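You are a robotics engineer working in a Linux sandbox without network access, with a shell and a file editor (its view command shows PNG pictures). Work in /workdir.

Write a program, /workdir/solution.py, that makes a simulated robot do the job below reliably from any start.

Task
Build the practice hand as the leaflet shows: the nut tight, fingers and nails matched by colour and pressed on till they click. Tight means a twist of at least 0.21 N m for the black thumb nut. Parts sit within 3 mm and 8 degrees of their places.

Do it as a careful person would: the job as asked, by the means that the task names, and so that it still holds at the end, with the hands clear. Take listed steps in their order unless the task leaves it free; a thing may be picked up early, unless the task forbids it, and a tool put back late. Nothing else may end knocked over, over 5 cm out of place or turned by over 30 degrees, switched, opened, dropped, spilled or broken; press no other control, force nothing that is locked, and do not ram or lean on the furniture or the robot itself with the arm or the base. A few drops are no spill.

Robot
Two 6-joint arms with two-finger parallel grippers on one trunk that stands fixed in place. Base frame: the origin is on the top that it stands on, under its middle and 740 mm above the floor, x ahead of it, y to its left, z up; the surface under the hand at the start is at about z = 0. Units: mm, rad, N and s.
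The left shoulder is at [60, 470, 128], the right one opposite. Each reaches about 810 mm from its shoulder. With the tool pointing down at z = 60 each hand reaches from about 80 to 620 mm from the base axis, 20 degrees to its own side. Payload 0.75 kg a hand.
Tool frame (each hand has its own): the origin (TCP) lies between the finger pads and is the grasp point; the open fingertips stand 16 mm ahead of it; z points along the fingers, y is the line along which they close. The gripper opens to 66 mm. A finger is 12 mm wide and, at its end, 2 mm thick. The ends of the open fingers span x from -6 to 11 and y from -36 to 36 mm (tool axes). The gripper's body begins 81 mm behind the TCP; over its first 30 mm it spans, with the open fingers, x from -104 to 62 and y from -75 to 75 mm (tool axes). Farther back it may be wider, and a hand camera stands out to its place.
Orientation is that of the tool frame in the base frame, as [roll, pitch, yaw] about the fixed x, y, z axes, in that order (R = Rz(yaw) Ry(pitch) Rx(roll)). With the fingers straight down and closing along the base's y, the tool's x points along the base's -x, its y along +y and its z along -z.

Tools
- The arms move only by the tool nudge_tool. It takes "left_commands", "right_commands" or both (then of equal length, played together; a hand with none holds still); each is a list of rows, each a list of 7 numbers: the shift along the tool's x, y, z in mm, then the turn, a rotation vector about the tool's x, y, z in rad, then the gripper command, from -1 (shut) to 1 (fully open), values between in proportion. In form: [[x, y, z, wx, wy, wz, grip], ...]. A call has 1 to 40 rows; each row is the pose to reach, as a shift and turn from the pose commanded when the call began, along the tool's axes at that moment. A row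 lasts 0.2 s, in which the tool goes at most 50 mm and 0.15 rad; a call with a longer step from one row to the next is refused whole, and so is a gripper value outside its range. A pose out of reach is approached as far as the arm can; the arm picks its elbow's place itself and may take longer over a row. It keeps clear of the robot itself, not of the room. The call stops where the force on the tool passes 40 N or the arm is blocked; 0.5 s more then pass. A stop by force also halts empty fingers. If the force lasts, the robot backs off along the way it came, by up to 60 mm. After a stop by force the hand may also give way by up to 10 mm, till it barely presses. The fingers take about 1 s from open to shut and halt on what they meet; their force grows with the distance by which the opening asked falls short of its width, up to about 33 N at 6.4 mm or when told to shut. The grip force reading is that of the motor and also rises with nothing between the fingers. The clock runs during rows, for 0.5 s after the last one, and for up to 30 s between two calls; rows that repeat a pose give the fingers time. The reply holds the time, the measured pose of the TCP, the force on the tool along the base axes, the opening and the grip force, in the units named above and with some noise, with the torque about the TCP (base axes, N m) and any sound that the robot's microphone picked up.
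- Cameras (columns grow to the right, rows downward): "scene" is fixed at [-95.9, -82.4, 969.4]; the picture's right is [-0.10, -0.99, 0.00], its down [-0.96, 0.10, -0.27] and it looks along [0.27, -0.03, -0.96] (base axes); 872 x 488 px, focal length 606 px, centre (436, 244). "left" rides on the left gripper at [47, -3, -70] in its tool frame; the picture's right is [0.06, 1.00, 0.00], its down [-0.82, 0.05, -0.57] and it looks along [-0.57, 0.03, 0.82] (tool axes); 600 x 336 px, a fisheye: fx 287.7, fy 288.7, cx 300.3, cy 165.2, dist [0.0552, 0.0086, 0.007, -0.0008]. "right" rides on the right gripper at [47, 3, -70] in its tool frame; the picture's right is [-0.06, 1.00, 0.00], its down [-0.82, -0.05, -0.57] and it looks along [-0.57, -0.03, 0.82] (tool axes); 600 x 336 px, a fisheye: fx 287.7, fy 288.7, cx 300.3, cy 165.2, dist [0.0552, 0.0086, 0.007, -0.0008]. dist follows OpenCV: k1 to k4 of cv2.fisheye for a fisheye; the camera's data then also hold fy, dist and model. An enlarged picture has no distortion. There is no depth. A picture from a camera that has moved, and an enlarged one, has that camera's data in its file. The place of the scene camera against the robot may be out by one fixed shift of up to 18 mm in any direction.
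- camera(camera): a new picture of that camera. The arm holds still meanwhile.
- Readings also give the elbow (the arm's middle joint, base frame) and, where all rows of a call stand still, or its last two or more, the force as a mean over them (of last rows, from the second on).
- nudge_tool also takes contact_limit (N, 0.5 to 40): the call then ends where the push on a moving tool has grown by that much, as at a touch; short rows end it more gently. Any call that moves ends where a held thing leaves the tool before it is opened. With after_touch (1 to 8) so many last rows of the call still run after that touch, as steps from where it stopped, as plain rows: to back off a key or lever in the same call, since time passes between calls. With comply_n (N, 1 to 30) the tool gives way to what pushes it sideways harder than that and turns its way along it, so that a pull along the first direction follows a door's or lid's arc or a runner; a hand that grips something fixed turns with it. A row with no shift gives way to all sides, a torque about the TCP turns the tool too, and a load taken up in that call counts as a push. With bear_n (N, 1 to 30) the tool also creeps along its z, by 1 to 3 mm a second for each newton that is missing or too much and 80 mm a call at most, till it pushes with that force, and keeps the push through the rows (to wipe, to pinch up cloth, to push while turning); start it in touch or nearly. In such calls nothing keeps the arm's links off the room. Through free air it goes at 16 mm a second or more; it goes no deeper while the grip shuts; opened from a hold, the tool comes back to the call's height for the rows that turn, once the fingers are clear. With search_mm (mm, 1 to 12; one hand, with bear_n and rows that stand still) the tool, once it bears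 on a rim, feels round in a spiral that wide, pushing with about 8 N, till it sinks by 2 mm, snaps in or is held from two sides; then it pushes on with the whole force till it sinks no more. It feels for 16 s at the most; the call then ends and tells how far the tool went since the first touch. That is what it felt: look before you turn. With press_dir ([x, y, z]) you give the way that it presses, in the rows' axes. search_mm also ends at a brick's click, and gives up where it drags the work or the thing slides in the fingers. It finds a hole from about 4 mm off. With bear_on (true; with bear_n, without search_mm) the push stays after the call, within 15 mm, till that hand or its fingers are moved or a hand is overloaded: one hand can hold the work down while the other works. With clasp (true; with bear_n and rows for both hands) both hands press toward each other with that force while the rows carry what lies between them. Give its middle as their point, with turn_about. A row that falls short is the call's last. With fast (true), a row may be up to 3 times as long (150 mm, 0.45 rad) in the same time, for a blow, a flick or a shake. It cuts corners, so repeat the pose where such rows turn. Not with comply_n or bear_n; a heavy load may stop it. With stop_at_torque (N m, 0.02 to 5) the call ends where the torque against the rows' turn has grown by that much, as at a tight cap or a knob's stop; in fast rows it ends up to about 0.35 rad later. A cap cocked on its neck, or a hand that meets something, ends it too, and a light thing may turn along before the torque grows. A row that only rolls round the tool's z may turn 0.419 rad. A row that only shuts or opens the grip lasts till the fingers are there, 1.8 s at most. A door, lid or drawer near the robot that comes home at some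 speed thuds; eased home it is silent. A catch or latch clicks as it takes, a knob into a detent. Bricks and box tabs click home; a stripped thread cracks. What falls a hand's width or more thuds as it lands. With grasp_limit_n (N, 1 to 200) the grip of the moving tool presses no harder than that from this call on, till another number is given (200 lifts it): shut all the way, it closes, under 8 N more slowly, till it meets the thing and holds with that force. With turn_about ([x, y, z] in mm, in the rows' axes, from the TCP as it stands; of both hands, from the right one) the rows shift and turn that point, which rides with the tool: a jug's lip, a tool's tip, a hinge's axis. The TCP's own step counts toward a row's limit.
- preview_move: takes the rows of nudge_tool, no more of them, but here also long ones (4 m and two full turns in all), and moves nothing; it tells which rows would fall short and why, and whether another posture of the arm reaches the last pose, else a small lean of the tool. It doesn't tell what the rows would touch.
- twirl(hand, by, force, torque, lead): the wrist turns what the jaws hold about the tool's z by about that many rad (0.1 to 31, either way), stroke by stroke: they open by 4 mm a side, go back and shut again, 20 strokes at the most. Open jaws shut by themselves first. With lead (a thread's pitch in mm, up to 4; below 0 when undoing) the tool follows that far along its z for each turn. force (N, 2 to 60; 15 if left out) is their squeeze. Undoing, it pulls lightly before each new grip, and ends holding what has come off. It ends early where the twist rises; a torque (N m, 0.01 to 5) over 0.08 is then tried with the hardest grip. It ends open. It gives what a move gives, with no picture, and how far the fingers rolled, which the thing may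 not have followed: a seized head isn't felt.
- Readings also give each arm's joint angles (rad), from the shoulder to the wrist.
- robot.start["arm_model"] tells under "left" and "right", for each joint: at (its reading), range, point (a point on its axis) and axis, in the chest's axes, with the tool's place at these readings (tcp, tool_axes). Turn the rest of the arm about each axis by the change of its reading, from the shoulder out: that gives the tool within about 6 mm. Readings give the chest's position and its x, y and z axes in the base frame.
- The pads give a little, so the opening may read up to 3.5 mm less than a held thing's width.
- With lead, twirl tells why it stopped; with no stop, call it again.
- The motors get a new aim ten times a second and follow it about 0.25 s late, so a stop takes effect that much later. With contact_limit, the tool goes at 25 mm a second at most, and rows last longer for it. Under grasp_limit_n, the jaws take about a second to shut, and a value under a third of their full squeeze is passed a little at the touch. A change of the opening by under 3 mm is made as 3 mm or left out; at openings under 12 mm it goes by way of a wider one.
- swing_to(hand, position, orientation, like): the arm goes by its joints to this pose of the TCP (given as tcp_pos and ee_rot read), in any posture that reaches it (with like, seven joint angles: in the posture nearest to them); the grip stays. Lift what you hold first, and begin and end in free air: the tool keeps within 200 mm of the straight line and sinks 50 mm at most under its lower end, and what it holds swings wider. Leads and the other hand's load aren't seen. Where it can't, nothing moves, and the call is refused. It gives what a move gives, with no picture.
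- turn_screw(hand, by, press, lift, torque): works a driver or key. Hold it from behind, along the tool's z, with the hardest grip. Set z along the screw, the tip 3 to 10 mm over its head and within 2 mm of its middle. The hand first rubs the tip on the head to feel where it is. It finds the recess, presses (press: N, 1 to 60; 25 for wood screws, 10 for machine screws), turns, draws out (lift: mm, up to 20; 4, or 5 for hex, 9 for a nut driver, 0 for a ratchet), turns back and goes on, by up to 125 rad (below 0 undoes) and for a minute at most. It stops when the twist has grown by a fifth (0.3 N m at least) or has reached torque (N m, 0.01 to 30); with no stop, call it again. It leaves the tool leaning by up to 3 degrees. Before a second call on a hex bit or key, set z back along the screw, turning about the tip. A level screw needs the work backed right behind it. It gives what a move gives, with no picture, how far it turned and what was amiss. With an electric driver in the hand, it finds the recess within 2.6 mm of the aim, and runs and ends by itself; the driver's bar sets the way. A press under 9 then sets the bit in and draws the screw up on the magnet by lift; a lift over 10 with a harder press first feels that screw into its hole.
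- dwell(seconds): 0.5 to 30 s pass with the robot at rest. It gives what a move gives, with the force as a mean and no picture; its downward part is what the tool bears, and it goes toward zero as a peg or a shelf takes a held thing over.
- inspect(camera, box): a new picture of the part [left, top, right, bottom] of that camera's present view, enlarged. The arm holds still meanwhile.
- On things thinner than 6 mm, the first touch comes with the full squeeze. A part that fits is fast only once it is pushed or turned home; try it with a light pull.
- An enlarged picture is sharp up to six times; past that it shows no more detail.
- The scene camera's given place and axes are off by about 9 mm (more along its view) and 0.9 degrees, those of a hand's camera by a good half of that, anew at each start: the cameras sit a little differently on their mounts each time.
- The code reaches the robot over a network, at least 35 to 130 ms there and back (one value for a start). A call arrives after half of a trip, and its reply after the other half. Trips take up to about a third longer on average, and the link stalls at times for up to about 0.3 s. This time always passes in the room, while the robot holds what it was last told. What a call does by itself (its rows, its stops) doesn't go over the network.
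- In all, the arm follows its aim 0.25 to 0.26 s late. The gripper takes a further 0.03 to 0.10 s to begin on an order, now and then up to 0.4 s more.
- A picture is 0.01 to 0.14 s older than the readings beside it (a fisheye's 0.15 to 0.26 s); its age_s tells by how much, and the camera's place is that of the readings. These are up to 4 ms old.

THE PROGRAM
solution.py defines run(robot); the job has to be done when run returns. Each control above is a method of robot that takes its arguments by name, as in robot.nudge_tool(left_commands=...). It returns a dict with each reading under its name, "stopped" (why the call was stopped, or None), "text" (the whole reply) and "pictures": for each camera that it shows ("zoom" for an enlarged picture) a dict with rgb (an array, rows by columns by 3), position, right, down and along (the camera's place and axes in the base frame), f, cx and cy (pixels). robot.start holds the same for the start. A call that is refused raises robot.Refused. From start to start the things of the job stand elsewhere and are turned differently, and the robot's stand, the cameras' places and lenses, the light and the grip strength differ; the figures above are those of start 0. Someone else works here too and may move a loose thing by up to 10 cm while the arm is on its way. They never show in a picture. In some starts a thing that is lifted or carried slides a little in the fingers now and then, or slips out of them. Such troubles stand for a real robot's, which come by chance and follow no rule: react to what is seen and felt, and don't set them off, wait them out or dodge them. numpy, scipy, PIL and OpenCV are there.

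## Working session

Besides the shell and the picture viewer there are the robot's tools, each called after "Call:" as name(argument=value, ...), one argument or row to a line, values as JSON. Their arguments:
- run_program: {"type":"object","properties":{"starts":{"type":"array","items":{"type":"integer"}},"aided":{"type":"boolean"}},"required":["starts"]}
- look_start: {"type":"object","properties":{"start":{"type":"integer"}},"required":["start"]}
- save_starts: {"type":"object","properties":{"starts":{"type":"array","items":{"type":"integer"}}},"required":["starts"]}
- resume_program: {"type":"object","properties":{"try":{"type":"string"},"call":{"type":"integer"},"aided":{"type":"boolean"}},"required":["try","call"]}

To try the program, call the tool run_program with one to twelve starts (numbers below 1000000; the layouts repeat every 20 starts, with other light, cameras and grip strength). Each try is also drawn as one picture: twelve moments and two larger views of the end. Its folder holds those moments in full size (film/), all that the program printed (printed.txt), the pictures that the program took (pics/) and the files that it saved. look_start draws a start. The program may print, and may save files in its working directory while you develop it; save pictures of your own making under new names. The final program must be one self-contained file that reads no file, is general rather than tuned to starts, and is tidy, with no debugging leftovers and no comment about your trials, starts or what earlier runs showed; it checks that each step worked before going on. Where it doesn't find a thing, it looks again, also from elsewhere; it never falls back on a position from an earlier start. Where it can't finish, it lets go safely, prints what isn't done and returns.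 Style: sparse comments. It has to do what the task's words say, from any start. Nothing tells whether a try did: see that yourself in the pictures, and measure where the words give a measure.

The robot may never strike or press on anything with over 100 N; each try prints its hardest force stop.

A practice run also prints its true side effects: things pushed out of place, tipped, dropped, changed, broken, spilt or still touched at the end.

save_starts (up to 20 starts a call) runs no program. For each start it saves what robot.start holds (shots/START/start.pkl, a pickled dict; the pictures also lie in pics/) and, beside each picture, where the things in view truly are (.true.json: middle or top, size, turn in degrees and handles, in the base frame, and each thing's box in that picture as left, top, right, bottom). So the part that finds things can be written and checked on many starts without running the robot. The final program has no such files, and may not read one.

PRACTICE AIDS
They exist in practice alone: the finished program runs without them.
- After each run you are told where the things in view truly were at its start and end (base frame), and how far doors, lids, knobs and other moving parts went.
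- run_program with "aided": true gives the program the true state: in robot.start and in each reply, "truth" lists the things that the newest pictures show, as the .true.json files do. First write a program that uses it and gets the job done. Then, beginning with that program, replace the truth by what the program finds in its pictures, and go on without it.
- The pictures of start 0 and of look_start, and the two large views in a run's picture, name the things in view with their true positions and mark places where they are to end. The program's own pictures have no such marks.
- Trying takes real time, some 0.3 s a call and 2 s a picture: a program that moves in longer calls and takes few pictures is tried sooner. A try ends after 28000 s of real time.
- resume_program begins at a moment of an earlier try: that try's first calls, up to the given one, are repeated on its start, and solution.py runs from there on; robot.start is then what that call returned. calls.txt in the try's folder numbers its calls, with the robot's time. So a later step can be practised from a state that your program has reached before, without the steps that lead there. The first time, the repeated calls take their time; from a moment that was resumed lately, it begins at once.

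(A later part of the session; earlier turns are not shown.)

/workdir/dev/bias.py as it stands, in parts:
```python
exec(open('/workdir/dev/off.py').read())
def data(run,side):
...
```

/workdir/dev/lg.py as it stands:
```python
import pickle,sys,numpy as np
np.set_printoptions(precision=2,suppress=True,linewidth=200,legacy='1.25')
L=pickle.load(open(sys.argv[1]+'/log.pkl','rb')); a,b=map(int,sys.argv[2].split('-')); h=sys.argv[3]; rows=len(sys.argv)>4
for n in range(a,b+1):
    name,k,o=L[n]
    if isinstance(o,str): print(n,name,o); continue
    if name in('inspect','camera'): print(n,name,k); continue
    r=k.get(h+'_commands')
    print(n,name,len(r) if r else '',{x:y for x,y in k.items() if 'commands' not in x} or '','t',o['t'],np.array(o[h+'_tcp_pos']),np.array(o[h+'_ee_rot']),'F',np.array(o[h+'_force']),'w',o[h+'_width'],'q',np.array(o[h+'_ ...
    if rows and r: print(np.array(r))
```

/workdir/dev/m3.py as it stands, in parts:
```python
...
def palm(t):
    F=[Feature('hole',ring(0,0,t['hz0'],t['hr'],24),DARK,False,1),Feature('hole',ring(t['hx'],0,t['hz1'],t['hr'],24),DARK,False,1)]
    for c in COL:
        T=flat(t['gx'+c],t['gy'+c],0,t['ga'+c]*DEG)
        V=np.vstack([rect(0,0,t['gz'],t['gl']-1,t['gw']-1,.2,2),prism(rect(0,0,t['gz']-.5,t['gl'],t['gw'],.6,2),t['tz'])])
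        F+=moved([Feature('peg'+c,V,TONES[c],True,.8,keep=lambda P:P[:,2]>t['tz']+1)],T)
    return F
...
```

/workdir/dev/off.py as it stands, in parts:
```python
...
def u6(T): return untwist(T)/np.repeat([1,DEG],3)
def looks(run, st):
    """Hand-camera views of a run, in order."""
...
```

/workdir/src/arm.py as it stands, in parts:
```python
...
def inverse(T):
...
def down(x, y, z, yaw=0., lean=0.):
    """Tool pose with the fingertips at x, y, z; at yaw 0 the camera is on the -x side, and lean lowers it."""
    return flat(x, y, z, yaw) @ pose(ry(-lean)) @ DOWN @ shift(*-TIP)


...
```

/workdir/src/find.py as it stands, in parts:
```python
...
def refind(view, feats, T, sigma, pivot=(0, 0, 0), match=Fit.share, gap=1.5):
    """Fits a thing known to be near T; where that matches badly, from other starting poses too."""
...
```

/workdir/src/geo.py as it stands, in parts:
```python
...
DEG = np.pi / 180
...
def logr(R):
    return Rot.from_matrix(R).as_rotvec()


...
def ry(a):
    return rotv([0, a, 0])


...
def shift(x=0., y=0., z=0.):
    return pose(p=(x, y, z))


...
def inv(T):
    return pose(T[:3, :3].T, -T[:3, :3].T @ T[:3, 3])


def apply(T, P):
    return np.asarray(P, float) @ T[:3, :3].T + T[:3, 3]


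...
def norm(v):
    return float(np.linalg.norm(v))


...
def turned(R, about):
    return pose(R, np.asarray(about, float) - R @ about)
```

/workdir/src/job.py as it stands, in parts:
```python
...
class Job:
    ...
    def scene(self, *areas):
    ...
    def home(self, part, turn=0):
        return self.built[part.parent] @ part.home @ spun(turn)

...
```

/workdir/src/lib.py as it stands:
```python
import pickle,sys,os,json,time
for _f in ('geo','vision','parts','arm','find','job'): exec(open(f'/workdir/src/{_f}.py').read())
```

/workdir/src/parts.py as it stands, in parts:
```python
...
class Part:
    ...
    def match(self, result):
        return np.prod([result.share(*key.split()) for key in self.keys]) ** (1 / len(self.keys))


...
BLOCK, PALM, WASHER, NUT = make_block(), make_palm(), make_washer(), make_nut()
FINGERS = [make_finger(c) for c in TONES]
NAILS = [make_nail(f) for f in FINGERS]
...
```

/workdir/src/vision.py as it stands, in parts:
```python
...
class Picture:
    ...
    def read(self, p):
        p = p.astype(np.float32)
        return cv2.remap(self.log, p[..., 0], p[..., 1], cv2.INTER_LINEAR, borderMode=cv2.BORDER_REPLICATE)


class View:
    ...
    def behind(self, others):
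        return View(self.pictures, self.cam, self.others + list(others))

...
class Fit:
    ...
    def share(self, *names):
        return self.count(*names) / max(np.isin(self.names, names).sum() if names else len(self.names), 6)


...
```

View /workdir/v/a.png

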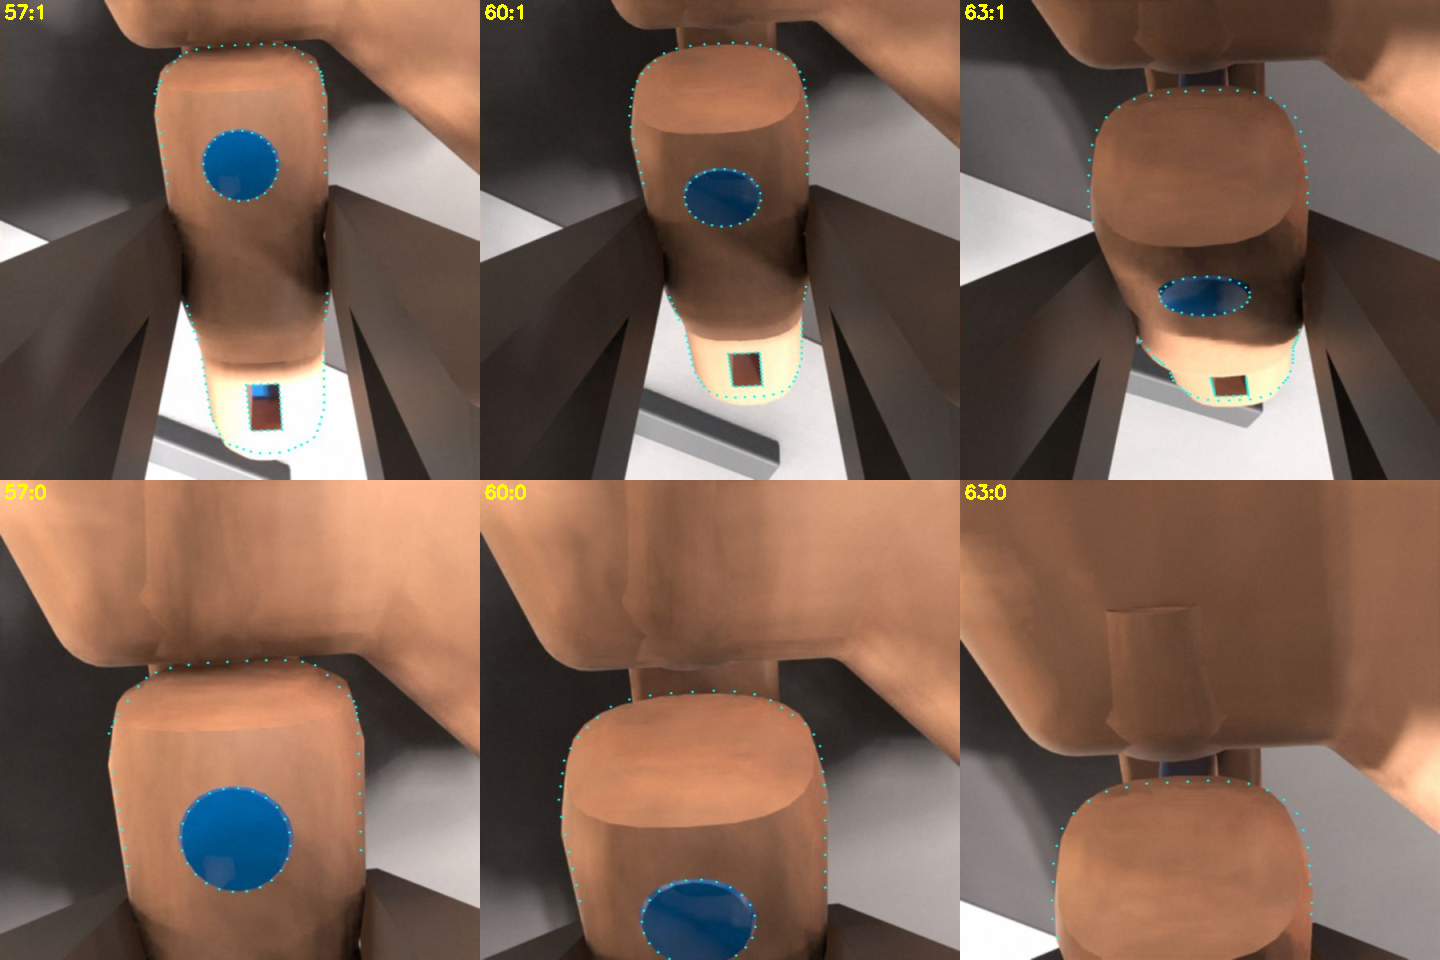

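```bash
cd /workdir/runs; python3 - <<'E'
import glob,re,json,numpy as np
for f in sorted(glob.glob('0[45]*/notes.txt'))[-22:]:
    hold=None;out=[]
    for l in open(f):
        if l.startswith('picked'): hold=' '.join(l.split(' width')[0].split()[1:]); n=0
        if l.startswith(('plug','  lower','EXC','==','offset')): hold=None
        if 'left the tool' in l: out.append('OUT')
        m=re.match(r'\s+ov(\d+) (.*?) ([01]\.\d+) d \[(.*?)\]',l)
        if m and hold and m[2]==hold and float(m[3])>.55:
            d=np.array(m[4].split(),float); n+=1
            if np.abs(d[:3]).max()>1.2 or np.abs(d[3:]).max()>3: out.append(f'{hold} ov{m[1]} #{n} {d.round(1).tolist()}')
    print(f[:-10],out[:6])
for k in range(20):
    d=json.load(open(glob.glob(f'/workdir/shots/{k}/pics/*scene.true.json')[0]))
    print(k,len(d['things']),[(t['name'][-16:],t['centre'],t['tilt']) for t in d['things'] if t['tilt']>4])
E
```

```text
042_start9 []
043_start9 []
044_start9 []
045_start9 []
046_start9 []
047_start9 []
048_start1 []
048_start2 ['blue finger ov66 #2 [-0.3, -0.1, -0.4, 0.3, 7.3, -1.3]', 'blue finger ov69 #3 [-1.2, -0.0, 0.2, -1.3, 14.9, -0.4]', 'blue finger ov71 #4 [-0.0, -0.0, -0.1, -0.1, 3.0, -0.1]', 'yellow finger ov105 #4 [-0.0, -0.0, -0.4, -0.4, 3.4, -0.4]']
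048_start5 []
048_start7 ['OUT', 'washer ov26 #2 [-0.3, -0.0, 1.5, -5.4, 0.1, 0.6]']
050_start0 ['pink block ov4 #1 [-1.3, 0.0, -1.1, -0.5, -0.3, -1.7]', 'blue finger ov65 #3 [-1.2, 0.0, 0.2, -1.2, 18.4, -0.1]', 'yellow finger ov94 #1 [-0.0, 0.0, -0.5, 0.0, 4.5, -0.0]', 'orange finger ov111 #1 [-0.1, 0.0, -0.3, 0.2, 4.3, 0.4]', 'orange finger ov116 #3 [0.1, -0.0, -0.4, 0.2, 11.1, -0.3]', 'orange finger ov119 #4 [-1.1, 0.1, 1.1, 0.6, 13.6, -0.3]']
050_start1 []
050_start10 ['blue finger ov59 #2 [-0.2, 0.0, -0.1, -0.5, 5.8, 0.0]', 'green finger ov76 #2 [-0.0, -0.0, -0.8, 0.0, 10.7, -0.3]', 'green finger ov79 #3 [-1.0, -0.0, 0.7, 0.3, 12.9, -0.7]', 'yellow nail ov183 #5 [0.2, 0.1, 1.2, 0.1, 7.8, -0.3]', 'orange nail ov200 #4 [0.2, 0.1, 1.6, -0.2, 9.3, -0.6]']
050_start16 ['blue finger ov54 #2 [-0.5, -0.0, 0.0, -0.3, 7.7, -0.2]', 'blue finger ov56 #3 [-0.6, -0.0, -0.3, -0.9, 10.3, 0.1]', 'blue nail ov150 #4 [-0.1, 0.0, 1.2, 0.0, 7.5, -0.2]']
050_start18 ['blue nail ov144 #4 [0.1, 0.0, 0.8, -0.1, 5.0, -0.3]', 'pink nail ov206 #4 [0.2, -0.0, 0.8, -0.2, 4.6, -0.1]']
050_start2 ['OUT', 'washer ov28 #2 [2.1, -0.1, -0.6, -0.3, 0.9, -0.3]', 'blue finger ov58 #2 [-0.5, -0.0, -0.5, -1.3, 12.1, -0.8]', 'blue finger ov61 #3 [-1.5, 0.0, -0.1, -1.1, 18.8, 0.2]', 'green finger ov79 #3 [-0.4, -0.1, -0.5, -0.5, 14.0, -1.4]', 'green finger ov82 #4 [-1.1, -0.1, 14.6, 1.5, 13.9, -0.3]']
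050_start3 ['pink block ov4 #1 [-2.4, -0.1, -4.5, 0.0, -1.8, 0.6]']
050_start4 []
050_start5 []
050_start6 ['palm ov14 #1 [0.2, 0.0, 0.3, -0.0, -3.2, -0.5]', 'OUT']
050_start7 ['palm ov14 #1 [0.4, -0.0, 0.3, -0.2, -6.0, -0.2]', 'green finger ov74 #3 [-0.5, 0.0, -0.2, 1.0, 13.9, -0.2]', 'green finger ov76 #4 [-0.2, 0.0, 1.2, 0.6, 13.3, -0.0]', 'OUT', 'OUT', 'orange finger ov121 #3 [1.0, 0.0, -1.0, 0.4, 11.1, -0.5]']
050_start8 ['blue finger ov60 #3 [-1.0, 0.1, 0.3, -1.1, 16.8, -0.0]', 'blue finger ov63 #4 [-2.3, -0.0, 4.2, 0.6, 18.1, 0.0]', 'blue finger ov97 #2 [-1.1, -0.2, 0.7, -1.4, -6.0, -2.3]']
0 16 []
1 16 []Traceback (most recent call last):
  File "<stdin>", line 15, in <module>
KeyError: 'tilt'
```

```bash
cd /workdir/dev; cat > ledge.py <<'E'
exec(open('/workdir/dev/off.py').read())
for run in sys.argv[1:]:
  V,_=looks(run,run+'/st_blue_finger.pkl')
  names=[p.name.replace(' ','_') for p in FINGERS+NAILS[:1]]
  for f,a,b in zip(FINGERS,names,names[1:]):
    if not os.path.exists(f'/workdir/runs/{run}/st_{a}.pkl'): continue
    S=pickle.load(open(f'/workdir/runs/{run}/st_{a}.pkl','rb')); n0=S['n']; palm=S['at']['plate']@S['built']['palm']
    held=inv(down(12,0,8,np.pi*0,0)); k=0; last=0
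    for o in V:
        if o['call']<n0 or len(o['pics'])!=3 or abs(o['width']-f.width)>1.5 or k>=4: continue
        k+=1; view=o['view']
        if k==1: held=min((inv(down(12,0,8,s,l*DEG)) for s in (0,np.pi) for l in (-24,-12,0,12,24)),key=lambda h:norm(logr((inv(palm@f.home)@o['tool']@h)[:3,:3])))
        r=max((refind(view,f.features,o['tool']@held@turned(ry(a*DEG),(12,0,8)),np.repeat([2,4],3),(12,0,8)) for a in (0,12)),key=Fit.share); held=inv(o['tool'])@r.T
        p=refind(view.behind([(f.features,r.T)]),PALM.features,palm,(1.5,1.5,1.5,.4,.4,.6),f.home[:3,3]); 
        if p.share()>.6: palm=p.T
        R=inv(palm@f.home)@r.T; t=u6(held@down(12,0,8,0,0))[4]
        c=apply(R,[(-8.6,0,2.1),(-6.1,0,0)])
        print(run[-7:],f.colour,k,'share %.2f %.2f'%(r.share(),p.share()),'tilt %.1f'%u6(R)[4],'corner',c[0],c[1][[0,2]], '<<<' if u6(R)[4]>4 else '')
  del V
E
python3 ledge.py 050_start0 050_start10 050_start16 050_start7 | awk '$3>=2'
```

```text
_start0 blue 2 share 0.87 0.83 tilt 1.4 corner [-9.51  1.04  8.63] [-7.06  6.47] 
_start0 blue 3 share 0.87 0.82 tilt 18.3 corner [-10.31  -0.7   19.1 ] [-8.6  16.32] <<<
_start0 blue 4 share 0.79 0.66 tilt 0.3 corner [-9.7   0.18  4.53] [-7.21  2.41] 
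_start0 green 2 share 0.89 0.79 tilt 0.5 corner [-9.15  1.21 16.62] [-6.67 14.5 ] 
_start0 green 3 share 0.90 0.78 tilt 0.3 corner [-8.98  0.01 11.44] [-6.49  9.33] 
_start0 green 4 share 0.86 0.77 tilt 0.3 corner [-8.69 -0.16  3.45] [-6.2   1.33] 
_start0 yellow 2 share 0.73 0.62 tilt 0.7 corner [-8.65 -0.68 19.02] [-6.18 16.89] 
_start0 yellow 3 share 0.73 0.60 tilt 1.0 corner [-9.68 -0.08 12.19] [-7.22 10.04] 
_start0 yellow 4 share 0.74 0.58 tilt 0.7 corner [-9.54  1.98  5.21] [-7.06  3.07] 
_start0 orange 2 share 0.88 0.49 tilt 0.3 corner [-8.53 -0.01 17.24] [-6.04 15.13] 
_start0 orange 3 share 0.87 0.49 tilt 11.6 corner [-8.61  0.75 16.85] [-6.59 14.29] <<<
_start0 orange 4 share 0.71 0.41 tilt 13.9 corner [-8.97  1.48 17.64] [-7.05 15.  ] <<<
_start0 pink 2 share 0.88 0.32 tilt 0.7 corner [-8.85  1.39 16.57] [-6.38 14.43] 
_start0 pink 3 share 0.86 0.36 tilt 0.5 corner [-7.94 -0.49 10.49] [-5.46  8.37] 
_start0 pink 4 share 0.88 0.31 tilt 0.7 corner [-7.85  1.6   3.06] [-5.38  0.93] 
start10 blue 2 share 0.89 0.83 tilt 5.9 corner [-11.16   0.13  19.15] [-8.88 16.81] <<<
start10 blue 3 share 0.88 0.85 tilt 0.4 corner [-9.   -0.62 13.22] [-6.51 11.1 ] 
start10 blue 4 share 0.79 0.75 tilt -1.0 corner [-9.12  0.16  4.99] [-6.58  2.94] 
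start10 green 2 share 0.89 0.77 tilt 11.2 corner [-11.73   0.32  18.72] [-9.69 16.18] <<<
start10 green 3 share 0.90 0.75 tilt 13.9 corner [-12.14   0.08  19.02] [-10.22  16.38] <<<
start10 green 4 share 0.73 0.69 tilt 1.0 corner [-8.24  0.16  3.2 ] [-5.78  1.05] 
start10 yellow 2 share 0.81 0.61 tilt 0.2 corner [-11.03   0.68  19.26] [-8.54 17.15] 
start10 yellow 3 share 0.85 0.58 tilt 0.5 corner [-9.81 -0.55 11.46] [-7.33  9.34] 
start10 yellow 4 share 0.83 0.59 tilt -0.0 corner [-9.38  0.15  4.34] [-6.88  2.24] 
start10 orange 2 share 0.86 0.43 tilt 0.1 corner [-8.7   1.8  19.59] [-6.2  17.49] 
start10 orange 3 share 0.88 0.43 tilt 0.1 corner [-8.77  1.65 12.89] [-6.28 10.79] 
start10 orange 4 share 0.92 0.45 tilt 1.0 corner [-8.65  1.72  4.36] [-6.18  2.21] 
start10 pink 2 share 0.90 0.29 tilt 0.7 corner [-9.09  2.93 19.04] [-6.61 16.91] 
start10 pink 3 share 0.87 0.33 tilt 0.6 corner [-9.42  0.21 12.39] [-6.94 10.26] 
start10 pink 4 share 0.91 0.28 tilt 1.4 corner [-8.6   2.11  4.19] [-6.15  2.03] 
start16 blue 2 share 0.85 0.81 tilt 8.4 corner [-12.2    0.44  18.82] [-10.04  16.38] <<<
start16 blue 3 share 0.87 0.85 tilt 10.5 corner [-10.43   0.46  13.07] [-8.36 10.54] <<<
start16 blue 4 share 0.81 0.84 tilt 0.8 corner [-9.03 -0.28  4.67] [-6.56  2.53] 
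start16 green 2 share 0.85 0.72 tilt -0.5 corner [-9.25  0.46 16.59] [-6.73 14.51] 
start16 green 3 share 0.86 0.75 tilt -0.7 corner [-8.23  0.29 10.86] [-5.7  8.8] 
start16 green 4 share 0.93 0.72 tilt 0.0 corner [-8.26 -0.01  3.11] [-5.76  1.01] 
start16 yellow 2 share 0.88 0.66 tilt 2.5 corner [-11.32  21.62  18.21] [-9.01 15.99] 
start16 yellow 3 share 0.86 0.64 tilt 2.5 corner [-12.24  21.4   12.25] [-9.91 10.03] 
start16 yellow 4 share 0.86 0.66 tilt 3.1 corner [-12.69  21.24   3.49] [-10.39   1.25] 
start16 orange 2 share 0.89 0.66 tilt -1.0 corner [-7.67 -0.03 18.17] [-5.13 16.12] 
start16 orange 3 share 0.89 0.64 tilt -0.9 corner [-8.65  0.01 12.29] [-6.12 10.23] 
start16 orange 4 share 0.91 0.66 tilt -0.6 corner [-8.78 -0.11  2.97] [-6.26  0.89] 
start16 pink 2 share 0.88 0.47 tilt 0.6 corner [-7.81  0.76 19.49] [-5.33 17.36] 
start16 pink 3 share 0.87 0.47 tilt 0.9 corner [-9.81  1.92 12.66] [-7.34 10.52] 
start16 pink 4 share 0.90 0.46 tilt 1.5 corner [-8.16  1.85  5.29] [-5.71  3.12] 
_start7 blue 2 share 0.88 0.84 tilt 2.1 corner [-9.78  0.32  7.87] [-7.36  5.68] 
_start7 blue 3 share 0.86 0.84 tilt 2.4 corner [-9.89 -0.83 11.94] [-7.48  9.73] 
_start7 blue 4 share 0.88 0.83 tilt 1.4 corner [-8.69 -0.26  3.75] [-6.24  1.59] 
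_start7 green 2 share 0.87 0.74 tilt 0.6 corner [-9.42  0.78 16.99] [-6.94 14.87] 
_start7 green 3 share 0.93 0.74 tilt 14.1 corner [-9.41  0.61 18.02] [-7.5  15.38] <<<
_start7 green 4 share 0.92 0.75 tilt 14.3 corner [-9.72 -1.34 18.34] [-7.81 15.69] <<<
_start7 yellow 2 share 0.84 0.57 tilt 0.2 corner [-10.31   1.58  20.35] [-7.82 18.24] 
_start7 yellow 3 share 0.85 0.57 tilt -0.3 corner [-8.87 -0.13 11.49] [-6.36  9.41] 
_start7 yellow 4 share 0.90 0.55 tilt 0.3 corner [-9.19  1.03  3.77] [-6.7   1.66] 
_start7 orange 2 share 0.93 0.48 tilt -1.2 corner [-8.67  2.96 21.75] [-6.12 19.7 ] 
_start7 orange 3 share 0.93 0.47 tilt 13.2 corner [-10.82   1.5   18.86] [-8.87 16.25] <<<
_start7 orange 4 share 0.83 0.50 tilt 13.1 corner [-10.98   1.38  18.97] [-9.02 16.35] <<<
```

```bash
cd /workdir/runs; n=$(grep -n "^== blue_finger" 050_start0/notes.txt | head -1 | cut -d: -f1); sed -n $n,$((n+32))p 050_start0/notes.txt | cut -c1-170 | grep -v "^  grip"; grep "^== blue_finger" 050_start0/notes.txt; c=$(grep "^== blue_finger" 050_start0/notes.txt | awk '{print $4}'); python3 /workdir/dev/lg.py 050_start0 $((c+12))-$((c+34)) right | cut -c1-150 | grep -v inspect
```

```text
== blue_finger call 339 cpu 28
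  ov56 search blue finger floor 6 (array([ 279.86, -196.98,   16.31]), -89.5, 0.1, 1.0, 'blue')
  ov57 blue finger 0.89 d [ 0.06  0.48 -0.21 -0.    0.22  0.04] dot 24/24 slot 26/26 edge 83/100
  settle True 1 [ 0.67 -0.28] [0.12 0.3  0.02] [[-2, -29, -15, -4, -4, 1], [2, 1, 0, 1, 5, 5]]
    sink [ 280.48 -187.42   17.27] [1.6 1.6 5.9] 32.0
    sink [ 279.87 -188.27   16.35] [2.  1.8 6. ] 32.0
  descend [0.57 0.02]
  ov58 blue finger 0.91 d [ 0.24 -0.06  1.41  0.05  0.27 -0.46] dot 23/24 slot 25/26 edge 71/81
picked blue finger width 18.2 tip in part [11.83  0.06  7.23] tilt 0.3 camera x -1.0
  ov59 blue finger 0.88 d [-0.12  0.    0.14  0.19  0.1   0.01] dot 24/24 slot 26/26 edge 65/80
  ov60 asm 0.81 d [-0.36  0.67  0.11 -0.19  0.24  0.06] edge 98/166 post 53/53 top 17/20 pin 21/25 hole 28/28 peg 114/132 tab 114/118 face 8/17
  ov61 palm 0.90 d [-0.01  0.19  0.36 -0.06 -0.02  0.15] hole 28/28 edge 44/76 peg 128/133 tab 118/118
  ov62 blue finger 0.86 d [-0.03  0.   -0.01  0.41  0.76  0.07] dot 23/24 slot 26/26 edge 65/82
  ov63 asm 0.80 d [ 0.22  0.23  0.46  0.02 -0.02 -0.1 ] edge 118/168 post 44/44 top 12/20 stud 16/27 pin 24/25 hole 32/39 tab 71/75 peg 71/71 face 11/27
  settle True 3 [0.64 1.12] [-0.04  0.04 -0.02] [[-2, -38, -10, -3, -10, -2], [3, -5, 8, 3, 2, 4]]
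  ov64 blue finger 0.30 d [ 1.83 -0.26  1.85  0.24  3.11 -1.91] dot 14/24 slot 4/26 edge 20/78
  ov65 blue finger 0.87 d [-1.16  0.03  0.16 -1.2  18.42 -0.13] dot 22/24 slot 26/26 edge 60/74
  ov66 asm 0.83 d [-0.24  0.08  0.01 -0.01  0.03 -0.02] edge 124/169 post 44/44 top 13/20 stud 30/31 pin 22/25 hole 31/40 peg 75/75 tab 74/78 face 12/28
  settle True 2 [ 0.43 -1.02] [-0.07  0.08 -0.01] [[-3, -38, -12, -1, -6, -5], [1, -5, 5, 6, 4, 2]]
    sink [252.66  21.44  55.39] [1.6 1.9 6.1] 18.2
  touch [-0.78 -0.05  4.56] 6.1
    push 5 [251.86  21.73  53.42] [-2.2 -0.7  9.5] 18.2
  ov67 blue finger 0.79 d [-0.05  0.    0.33  0.31  0.73 -0.08] dot 23/24 slot 26/26 edge 49/74
  ov68 asm 0.72 d [-0.27  0.39  0.12 -0.05  0.06  0.13] edge 88/137 post 29/30 top 5/10 stud 18/25 pin 10/25 hole 30/31 peg 51/56 tab 28/36 face 11/25
plug True [-0.77  0.15  2.41  0.07  0.45  0.17]
  ov69 asm 0.78 d [-0.02 -0.07  0.38  0.14  0.01  0.02] edge 120/175 post 65/65 top 17/24 stud 30/31 pin 8/25 hole 31/40 peg 84/89 tab 74/86 face 11/31
  ov70 blue finger 0.91 d [-0.27  0.29  0.01 -0.65  2.98  0.19] dot 23/24 slot 26/26 edge 77/88
offset blue finger [-0.68  0.13  1.09 -0.65  2.98  0.19] clicked False
  ov71 asm 0.78 d [ 0.38 -1.7  -0.26  0.48 -0.24 -0.13] edge 199/282 post 38/39 top 8/19 stud 29/31 peg 74/76 tab 44/50 face 36/45 hole 7/14
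== blue_finger call 339 cpu 28
351 nudge_tool 10  t 672.8 [ 287.6 -195.9   35.7] [-3.1  -0.01  1.55] F [2.2 2.  6.2] w 32.0 q [0.86 0.19 0.   2.   0.04 0.96 2.43] 
352 nudge_tool 4  t 674.1 [ 288.1 -195.5   32. ] [-3.1  -0.01  1.55] F [1.6 1.6 5.9] w 32.0 q [0.86 0.2  0.   2.   0.04 0.95 2.43] 
353 nudge_tool 2  t 675.1 [ 287.5 -196.3   31.1] [-3.1  -0.01  1.55] F [2.  1.8 6. ] w 32.0 q [0.86 0.2  0.   2.01 0.04 0.95 2.43] 
354 nudge_tool 2  t 676.0 [ 287.4 -196.3   31. ] [-3.1  -0.01  1.55] F [-2.2 -1.7 -2. ] w 32.0 q [0.86 0.2  0.   2.01 0.04 0.95 2.42] 
355 nudge_tool 3  t 677.4 [ 287.9 -196.6   31.1] [-3.1  -0.01  1.55] F [2.4 0.8 0.3] w 18.2 q [0.86 0.2  0.   2.01 0.04 0.95 2.42] 
356 nudge_tool 5  t 678.9 [ 287.6 -197.3   53.5] [-3.1   0.    1.55] F [ 1.1  2.  -6.4] w 18.2 q [0.86 0.16 0.   1.98 0.04 1.03 2.43] 
358 nudge_tool 5  t 680.6 [ 287.5 -197.8  112.8] [-3.1   0.01  1.55] F [-0.8  0.8 -8.5] w 18.2 q [0.86 0.08 0.   1.87 0.03 1.23 2.43] 
359 nudge_tool 40  t 689.1 [263.3 -20.6 111.1] [ 3.11 -0.02 -1.79] F [ -7.4 -17.   -4. ] w 18.2 q [ 1.13  0.53  0.    1.2   0.02  1.44 -0.22] 
360 nudge_tool 20  t 693.7 [255.2  29.8  82.9] [ 3.11  0.01 -1.01] F [2.6 4.  4.7] w 18.2 q [ 1.19  0.72  0.    0.96  0.02  1.49 -0.94] 
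364 nudge_tool 3  t 696.7 [262.   16.4  71.5] [ 3.1   0.   -1.02] F [ 9.4 23.1  0.1] w 18.2 q [ 1.17  0.69  0.    1.05  0.03  1.44 -0.96] 
368 nudge_tool 10  t 701.0 [264.2  18.   76. ] [ 3.13  0.03 -1.02] F [ 6.7 13.3 11.1] w 18.2 q [ 1.16  0.67  0.    1.08  0.03  1.39 -0.97] 
369 nudge_tool 10  t 703.6 [263.7  15.6  76.6] [ 3.12  0.02 -1.02] F [ 5.6  8.7 15.1] w 18.2 q [ 1.16  0.67  0.    1.08  0.03  1.41 -0.97] 
370 nudge_tool 10  t 706.2 [262.8  17.5  76. ] [ 3.12  0.03 -1.02] F [ 3.1  5.3 12. ] w 18.2 q [ 1.16  0.67  0.    1.07  0.04  1.4  -0.97] 
```

```bash
cd /workdir/dev; python3 - <<'E'
exec(open('/workdir/dev/off.py').read())
for k in (0,2,5,7,10,16):
    S=pickle.load(open(f'/workdir/runs/050_start{k}/st_pink_block.pkl','rb')); P=S['at']['plate']; print(k,u6(P)[[0,1,5]])
    for f in FINGERS:
        H=P@PALM.home@f.home; T=H@shift(z=9.5)@down(12,0,8.5,np.pi); sh=inv(shift(60,-470,128))
        q=inverse(sh@T); print('  ',f.colour[:4],*[((inverse(sh@shift(*(H[:3,0]*s+[0,0,12]))@T)-q)*1000).round().astype(int) for s in (0,3,5)])
E
python3 - <<'E'
import json,glob
for k in range(20):
    d=json.load(open(glob.glob(f'/workdir/shots/{k}/pics/*scene.true.json')[0]))
    print(k,len(d['things']),[(t['name'][-16:],t['centre'],t.get('tilt')) for t in d['things'] if t.get('tilt',0)>4 or ('practice' in t['name'] and t['foot_top_z'][0]<5)])
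E
```

```text
0 [308.4  -37.9    0.51]
   blue [  0  -8 -26   0  34   0] [  5  -1 -39   0  40   5] [  8   4 -48   0  44   8]
   gree [  0 -11 -22   0  34   0] [  6 -10 -25   0  35   6] [ 10  -9 -26   0  35  10]
   yell [  0 -13 -21   0  34   0] [  6 -14 -19   0  33   6] [ 11 -15 -17   0  33  11]
   oran [  0 -14 -20   0  35   0] [  6 -18 -14   0  33   6] [ 10 -21 -10   0  31  10]
   pink [  0 -16 -20   0  36   0] [  5 -22 -11   0  33   5] [  9 -26  -5   0  31   9]
2 [334.58 -34.07   3.71]
   blue [  0  -7 -28   0  35   0] [  5   0 -40   0  40   5] [  8   5 -49   0  44   8]
   gree [  0 -11 -23   0  34   0] [  6 -11 -23   0  34   6] [ 10 -10 -24   0  34  10]
   yell [  0 -13 -21   0  34   0] [  6 -15 -17   0  32   6] [ 10 -17 -15   0  31  10]
   oran [  0 -14 -21   0  35   0] [  6 -19 -13   0  32   6] [ 10 -22  -8   0  30  10]
   pink [  0 -15 -20   0  35   0] [  5 -22 -10   0  32   5] [  8 -27  -3   0  29   8]
5 [303.93 -35.64  -0.95]
   blue [  0  -8 -26   0  34   0] [  4   0 -40   0  40   4] [  7   5 -50   0  45   7]
   gree [  0 -11 -23   0  34   0] [  6  -9 -26   0  35   6] [ 10  -8 -28   0  36  10]
   yell [  0 -13 -21   0  34   0] [  6 -14 -20   0  33   6] [ 11 -14 -18   0  33  11]
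   oran [  0 -14 -20   0  35   0] [  6 -18 -15   0  33   6] [ 11 -20 -11   0  31  11]
   pink [  0 -15 -20   0  36   0] [  5 -21 -11   0  33   5] [  9 -25  -5   0  31   9]
7 [310.38 -34.76  -0.9 ]
   blue [  0  -8 -27   0  34   0] [  5   0 -41   0  41   5] [  7   6 -51   0  45   7]
   gree [  0 -11 -23   0  34   0] [  6  -9 -26   0  35   6] [ 10  -8 -28   0  36  10]
   yell [  0 -13 -21   0  34   0] [  6 -14 -19   0  33   6] [ 11 -15 -18   0  33  11]
   oran [  0 -14 -21   0  35   0] [  6 -18 -15   0  32   6] [ 10 -20 -11   0  31  10]
   pink [  0 -15 -20   0  35   0] [  5 -21 -11   0  32   5] [  9 -25  -5   0  30   9]
10 [314.07  13.96   0.55]
   blue [  0   9 -57   0  48   0] [  4  28 -93   0  66   4] [   7   42 -121    0   79    7]
   gree [  0  -6 -29   0  35   0] [  5  -4 -33   0  37   5] [  9  -3 -36   0  38   9]
   yell [  0  -9 -24   0  34   0] [  6 -11 -22   0  33   6] [ 10 -12 -20   0  32  10]
   oran [  0 -11 -22   0  34   0] [  6 -16 -15   0  31   6] [  9 -19 -10   0  29   9]
   pink [  0 -13 -21   0  34   0] [  5 -19 -11   0  30   5] [  8 -24  -3   0  27   8]
16 [323.11 -54.62  -0.1 ]
   blue [  0  -9 -25   0  34   0] [  5  -2 -37   0  39   5] [  8   2 -45   0  42   8]
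   gree [  0 -12 -22   0  34   0] [  6 -11 -24   0  34   6] [ 10 -10 -25   0  35  10]
   yell [  0 -14 -21   0  34   0] [  7 -15 -18   0  33   7] [ 11 -16 -16   0  33  11]
   oran [  0 -15 -20   0  35   0] [  6 -19 -14   0  33   6] [ 10 -22 -10   0  32  10]
   pink [  0 -16 -20   0  36   0] [  5 -22 -11   0  33   5] [  9 -27  -5   0  31   9]
0 16 []
1 16 []
2 16 []
3 16 [('pink wrist block', [84.0, 178.0, 17.0], 9)]
4 16 [('index finger', [92.0, -208.0, 13.0], 18)]
5 16 [('black thumb nut', [85.0, 91.0, 10.0], 35), ('index finger', [88.0, -199.0, 14.0], 21)]
6 16 [('pink wrist block', [92.0, 230.0, 17.0], 9)]
7 16 []
8 16 []
9 16 []
10 16 [('pink wrist block', [78.0, 287.0, 16.0], 9)]
11 16 []
12 16 []
13 16 []
14 16 []
15 16 []
16 16 [('pink wrist block', [76.0, 157.0, 15.0], 8), ('middle finger', [399.0, -250.0, 9.0], 90)]
17 16 [('pink wrist block', [86.0, 243.0, 16.0], 9)]
18 16 [('black thumb nut', [98.0, 82.0, 11.0], 38), ('index finger', [101.0, -223.0, 16.0], 12)]
19 16 []
```

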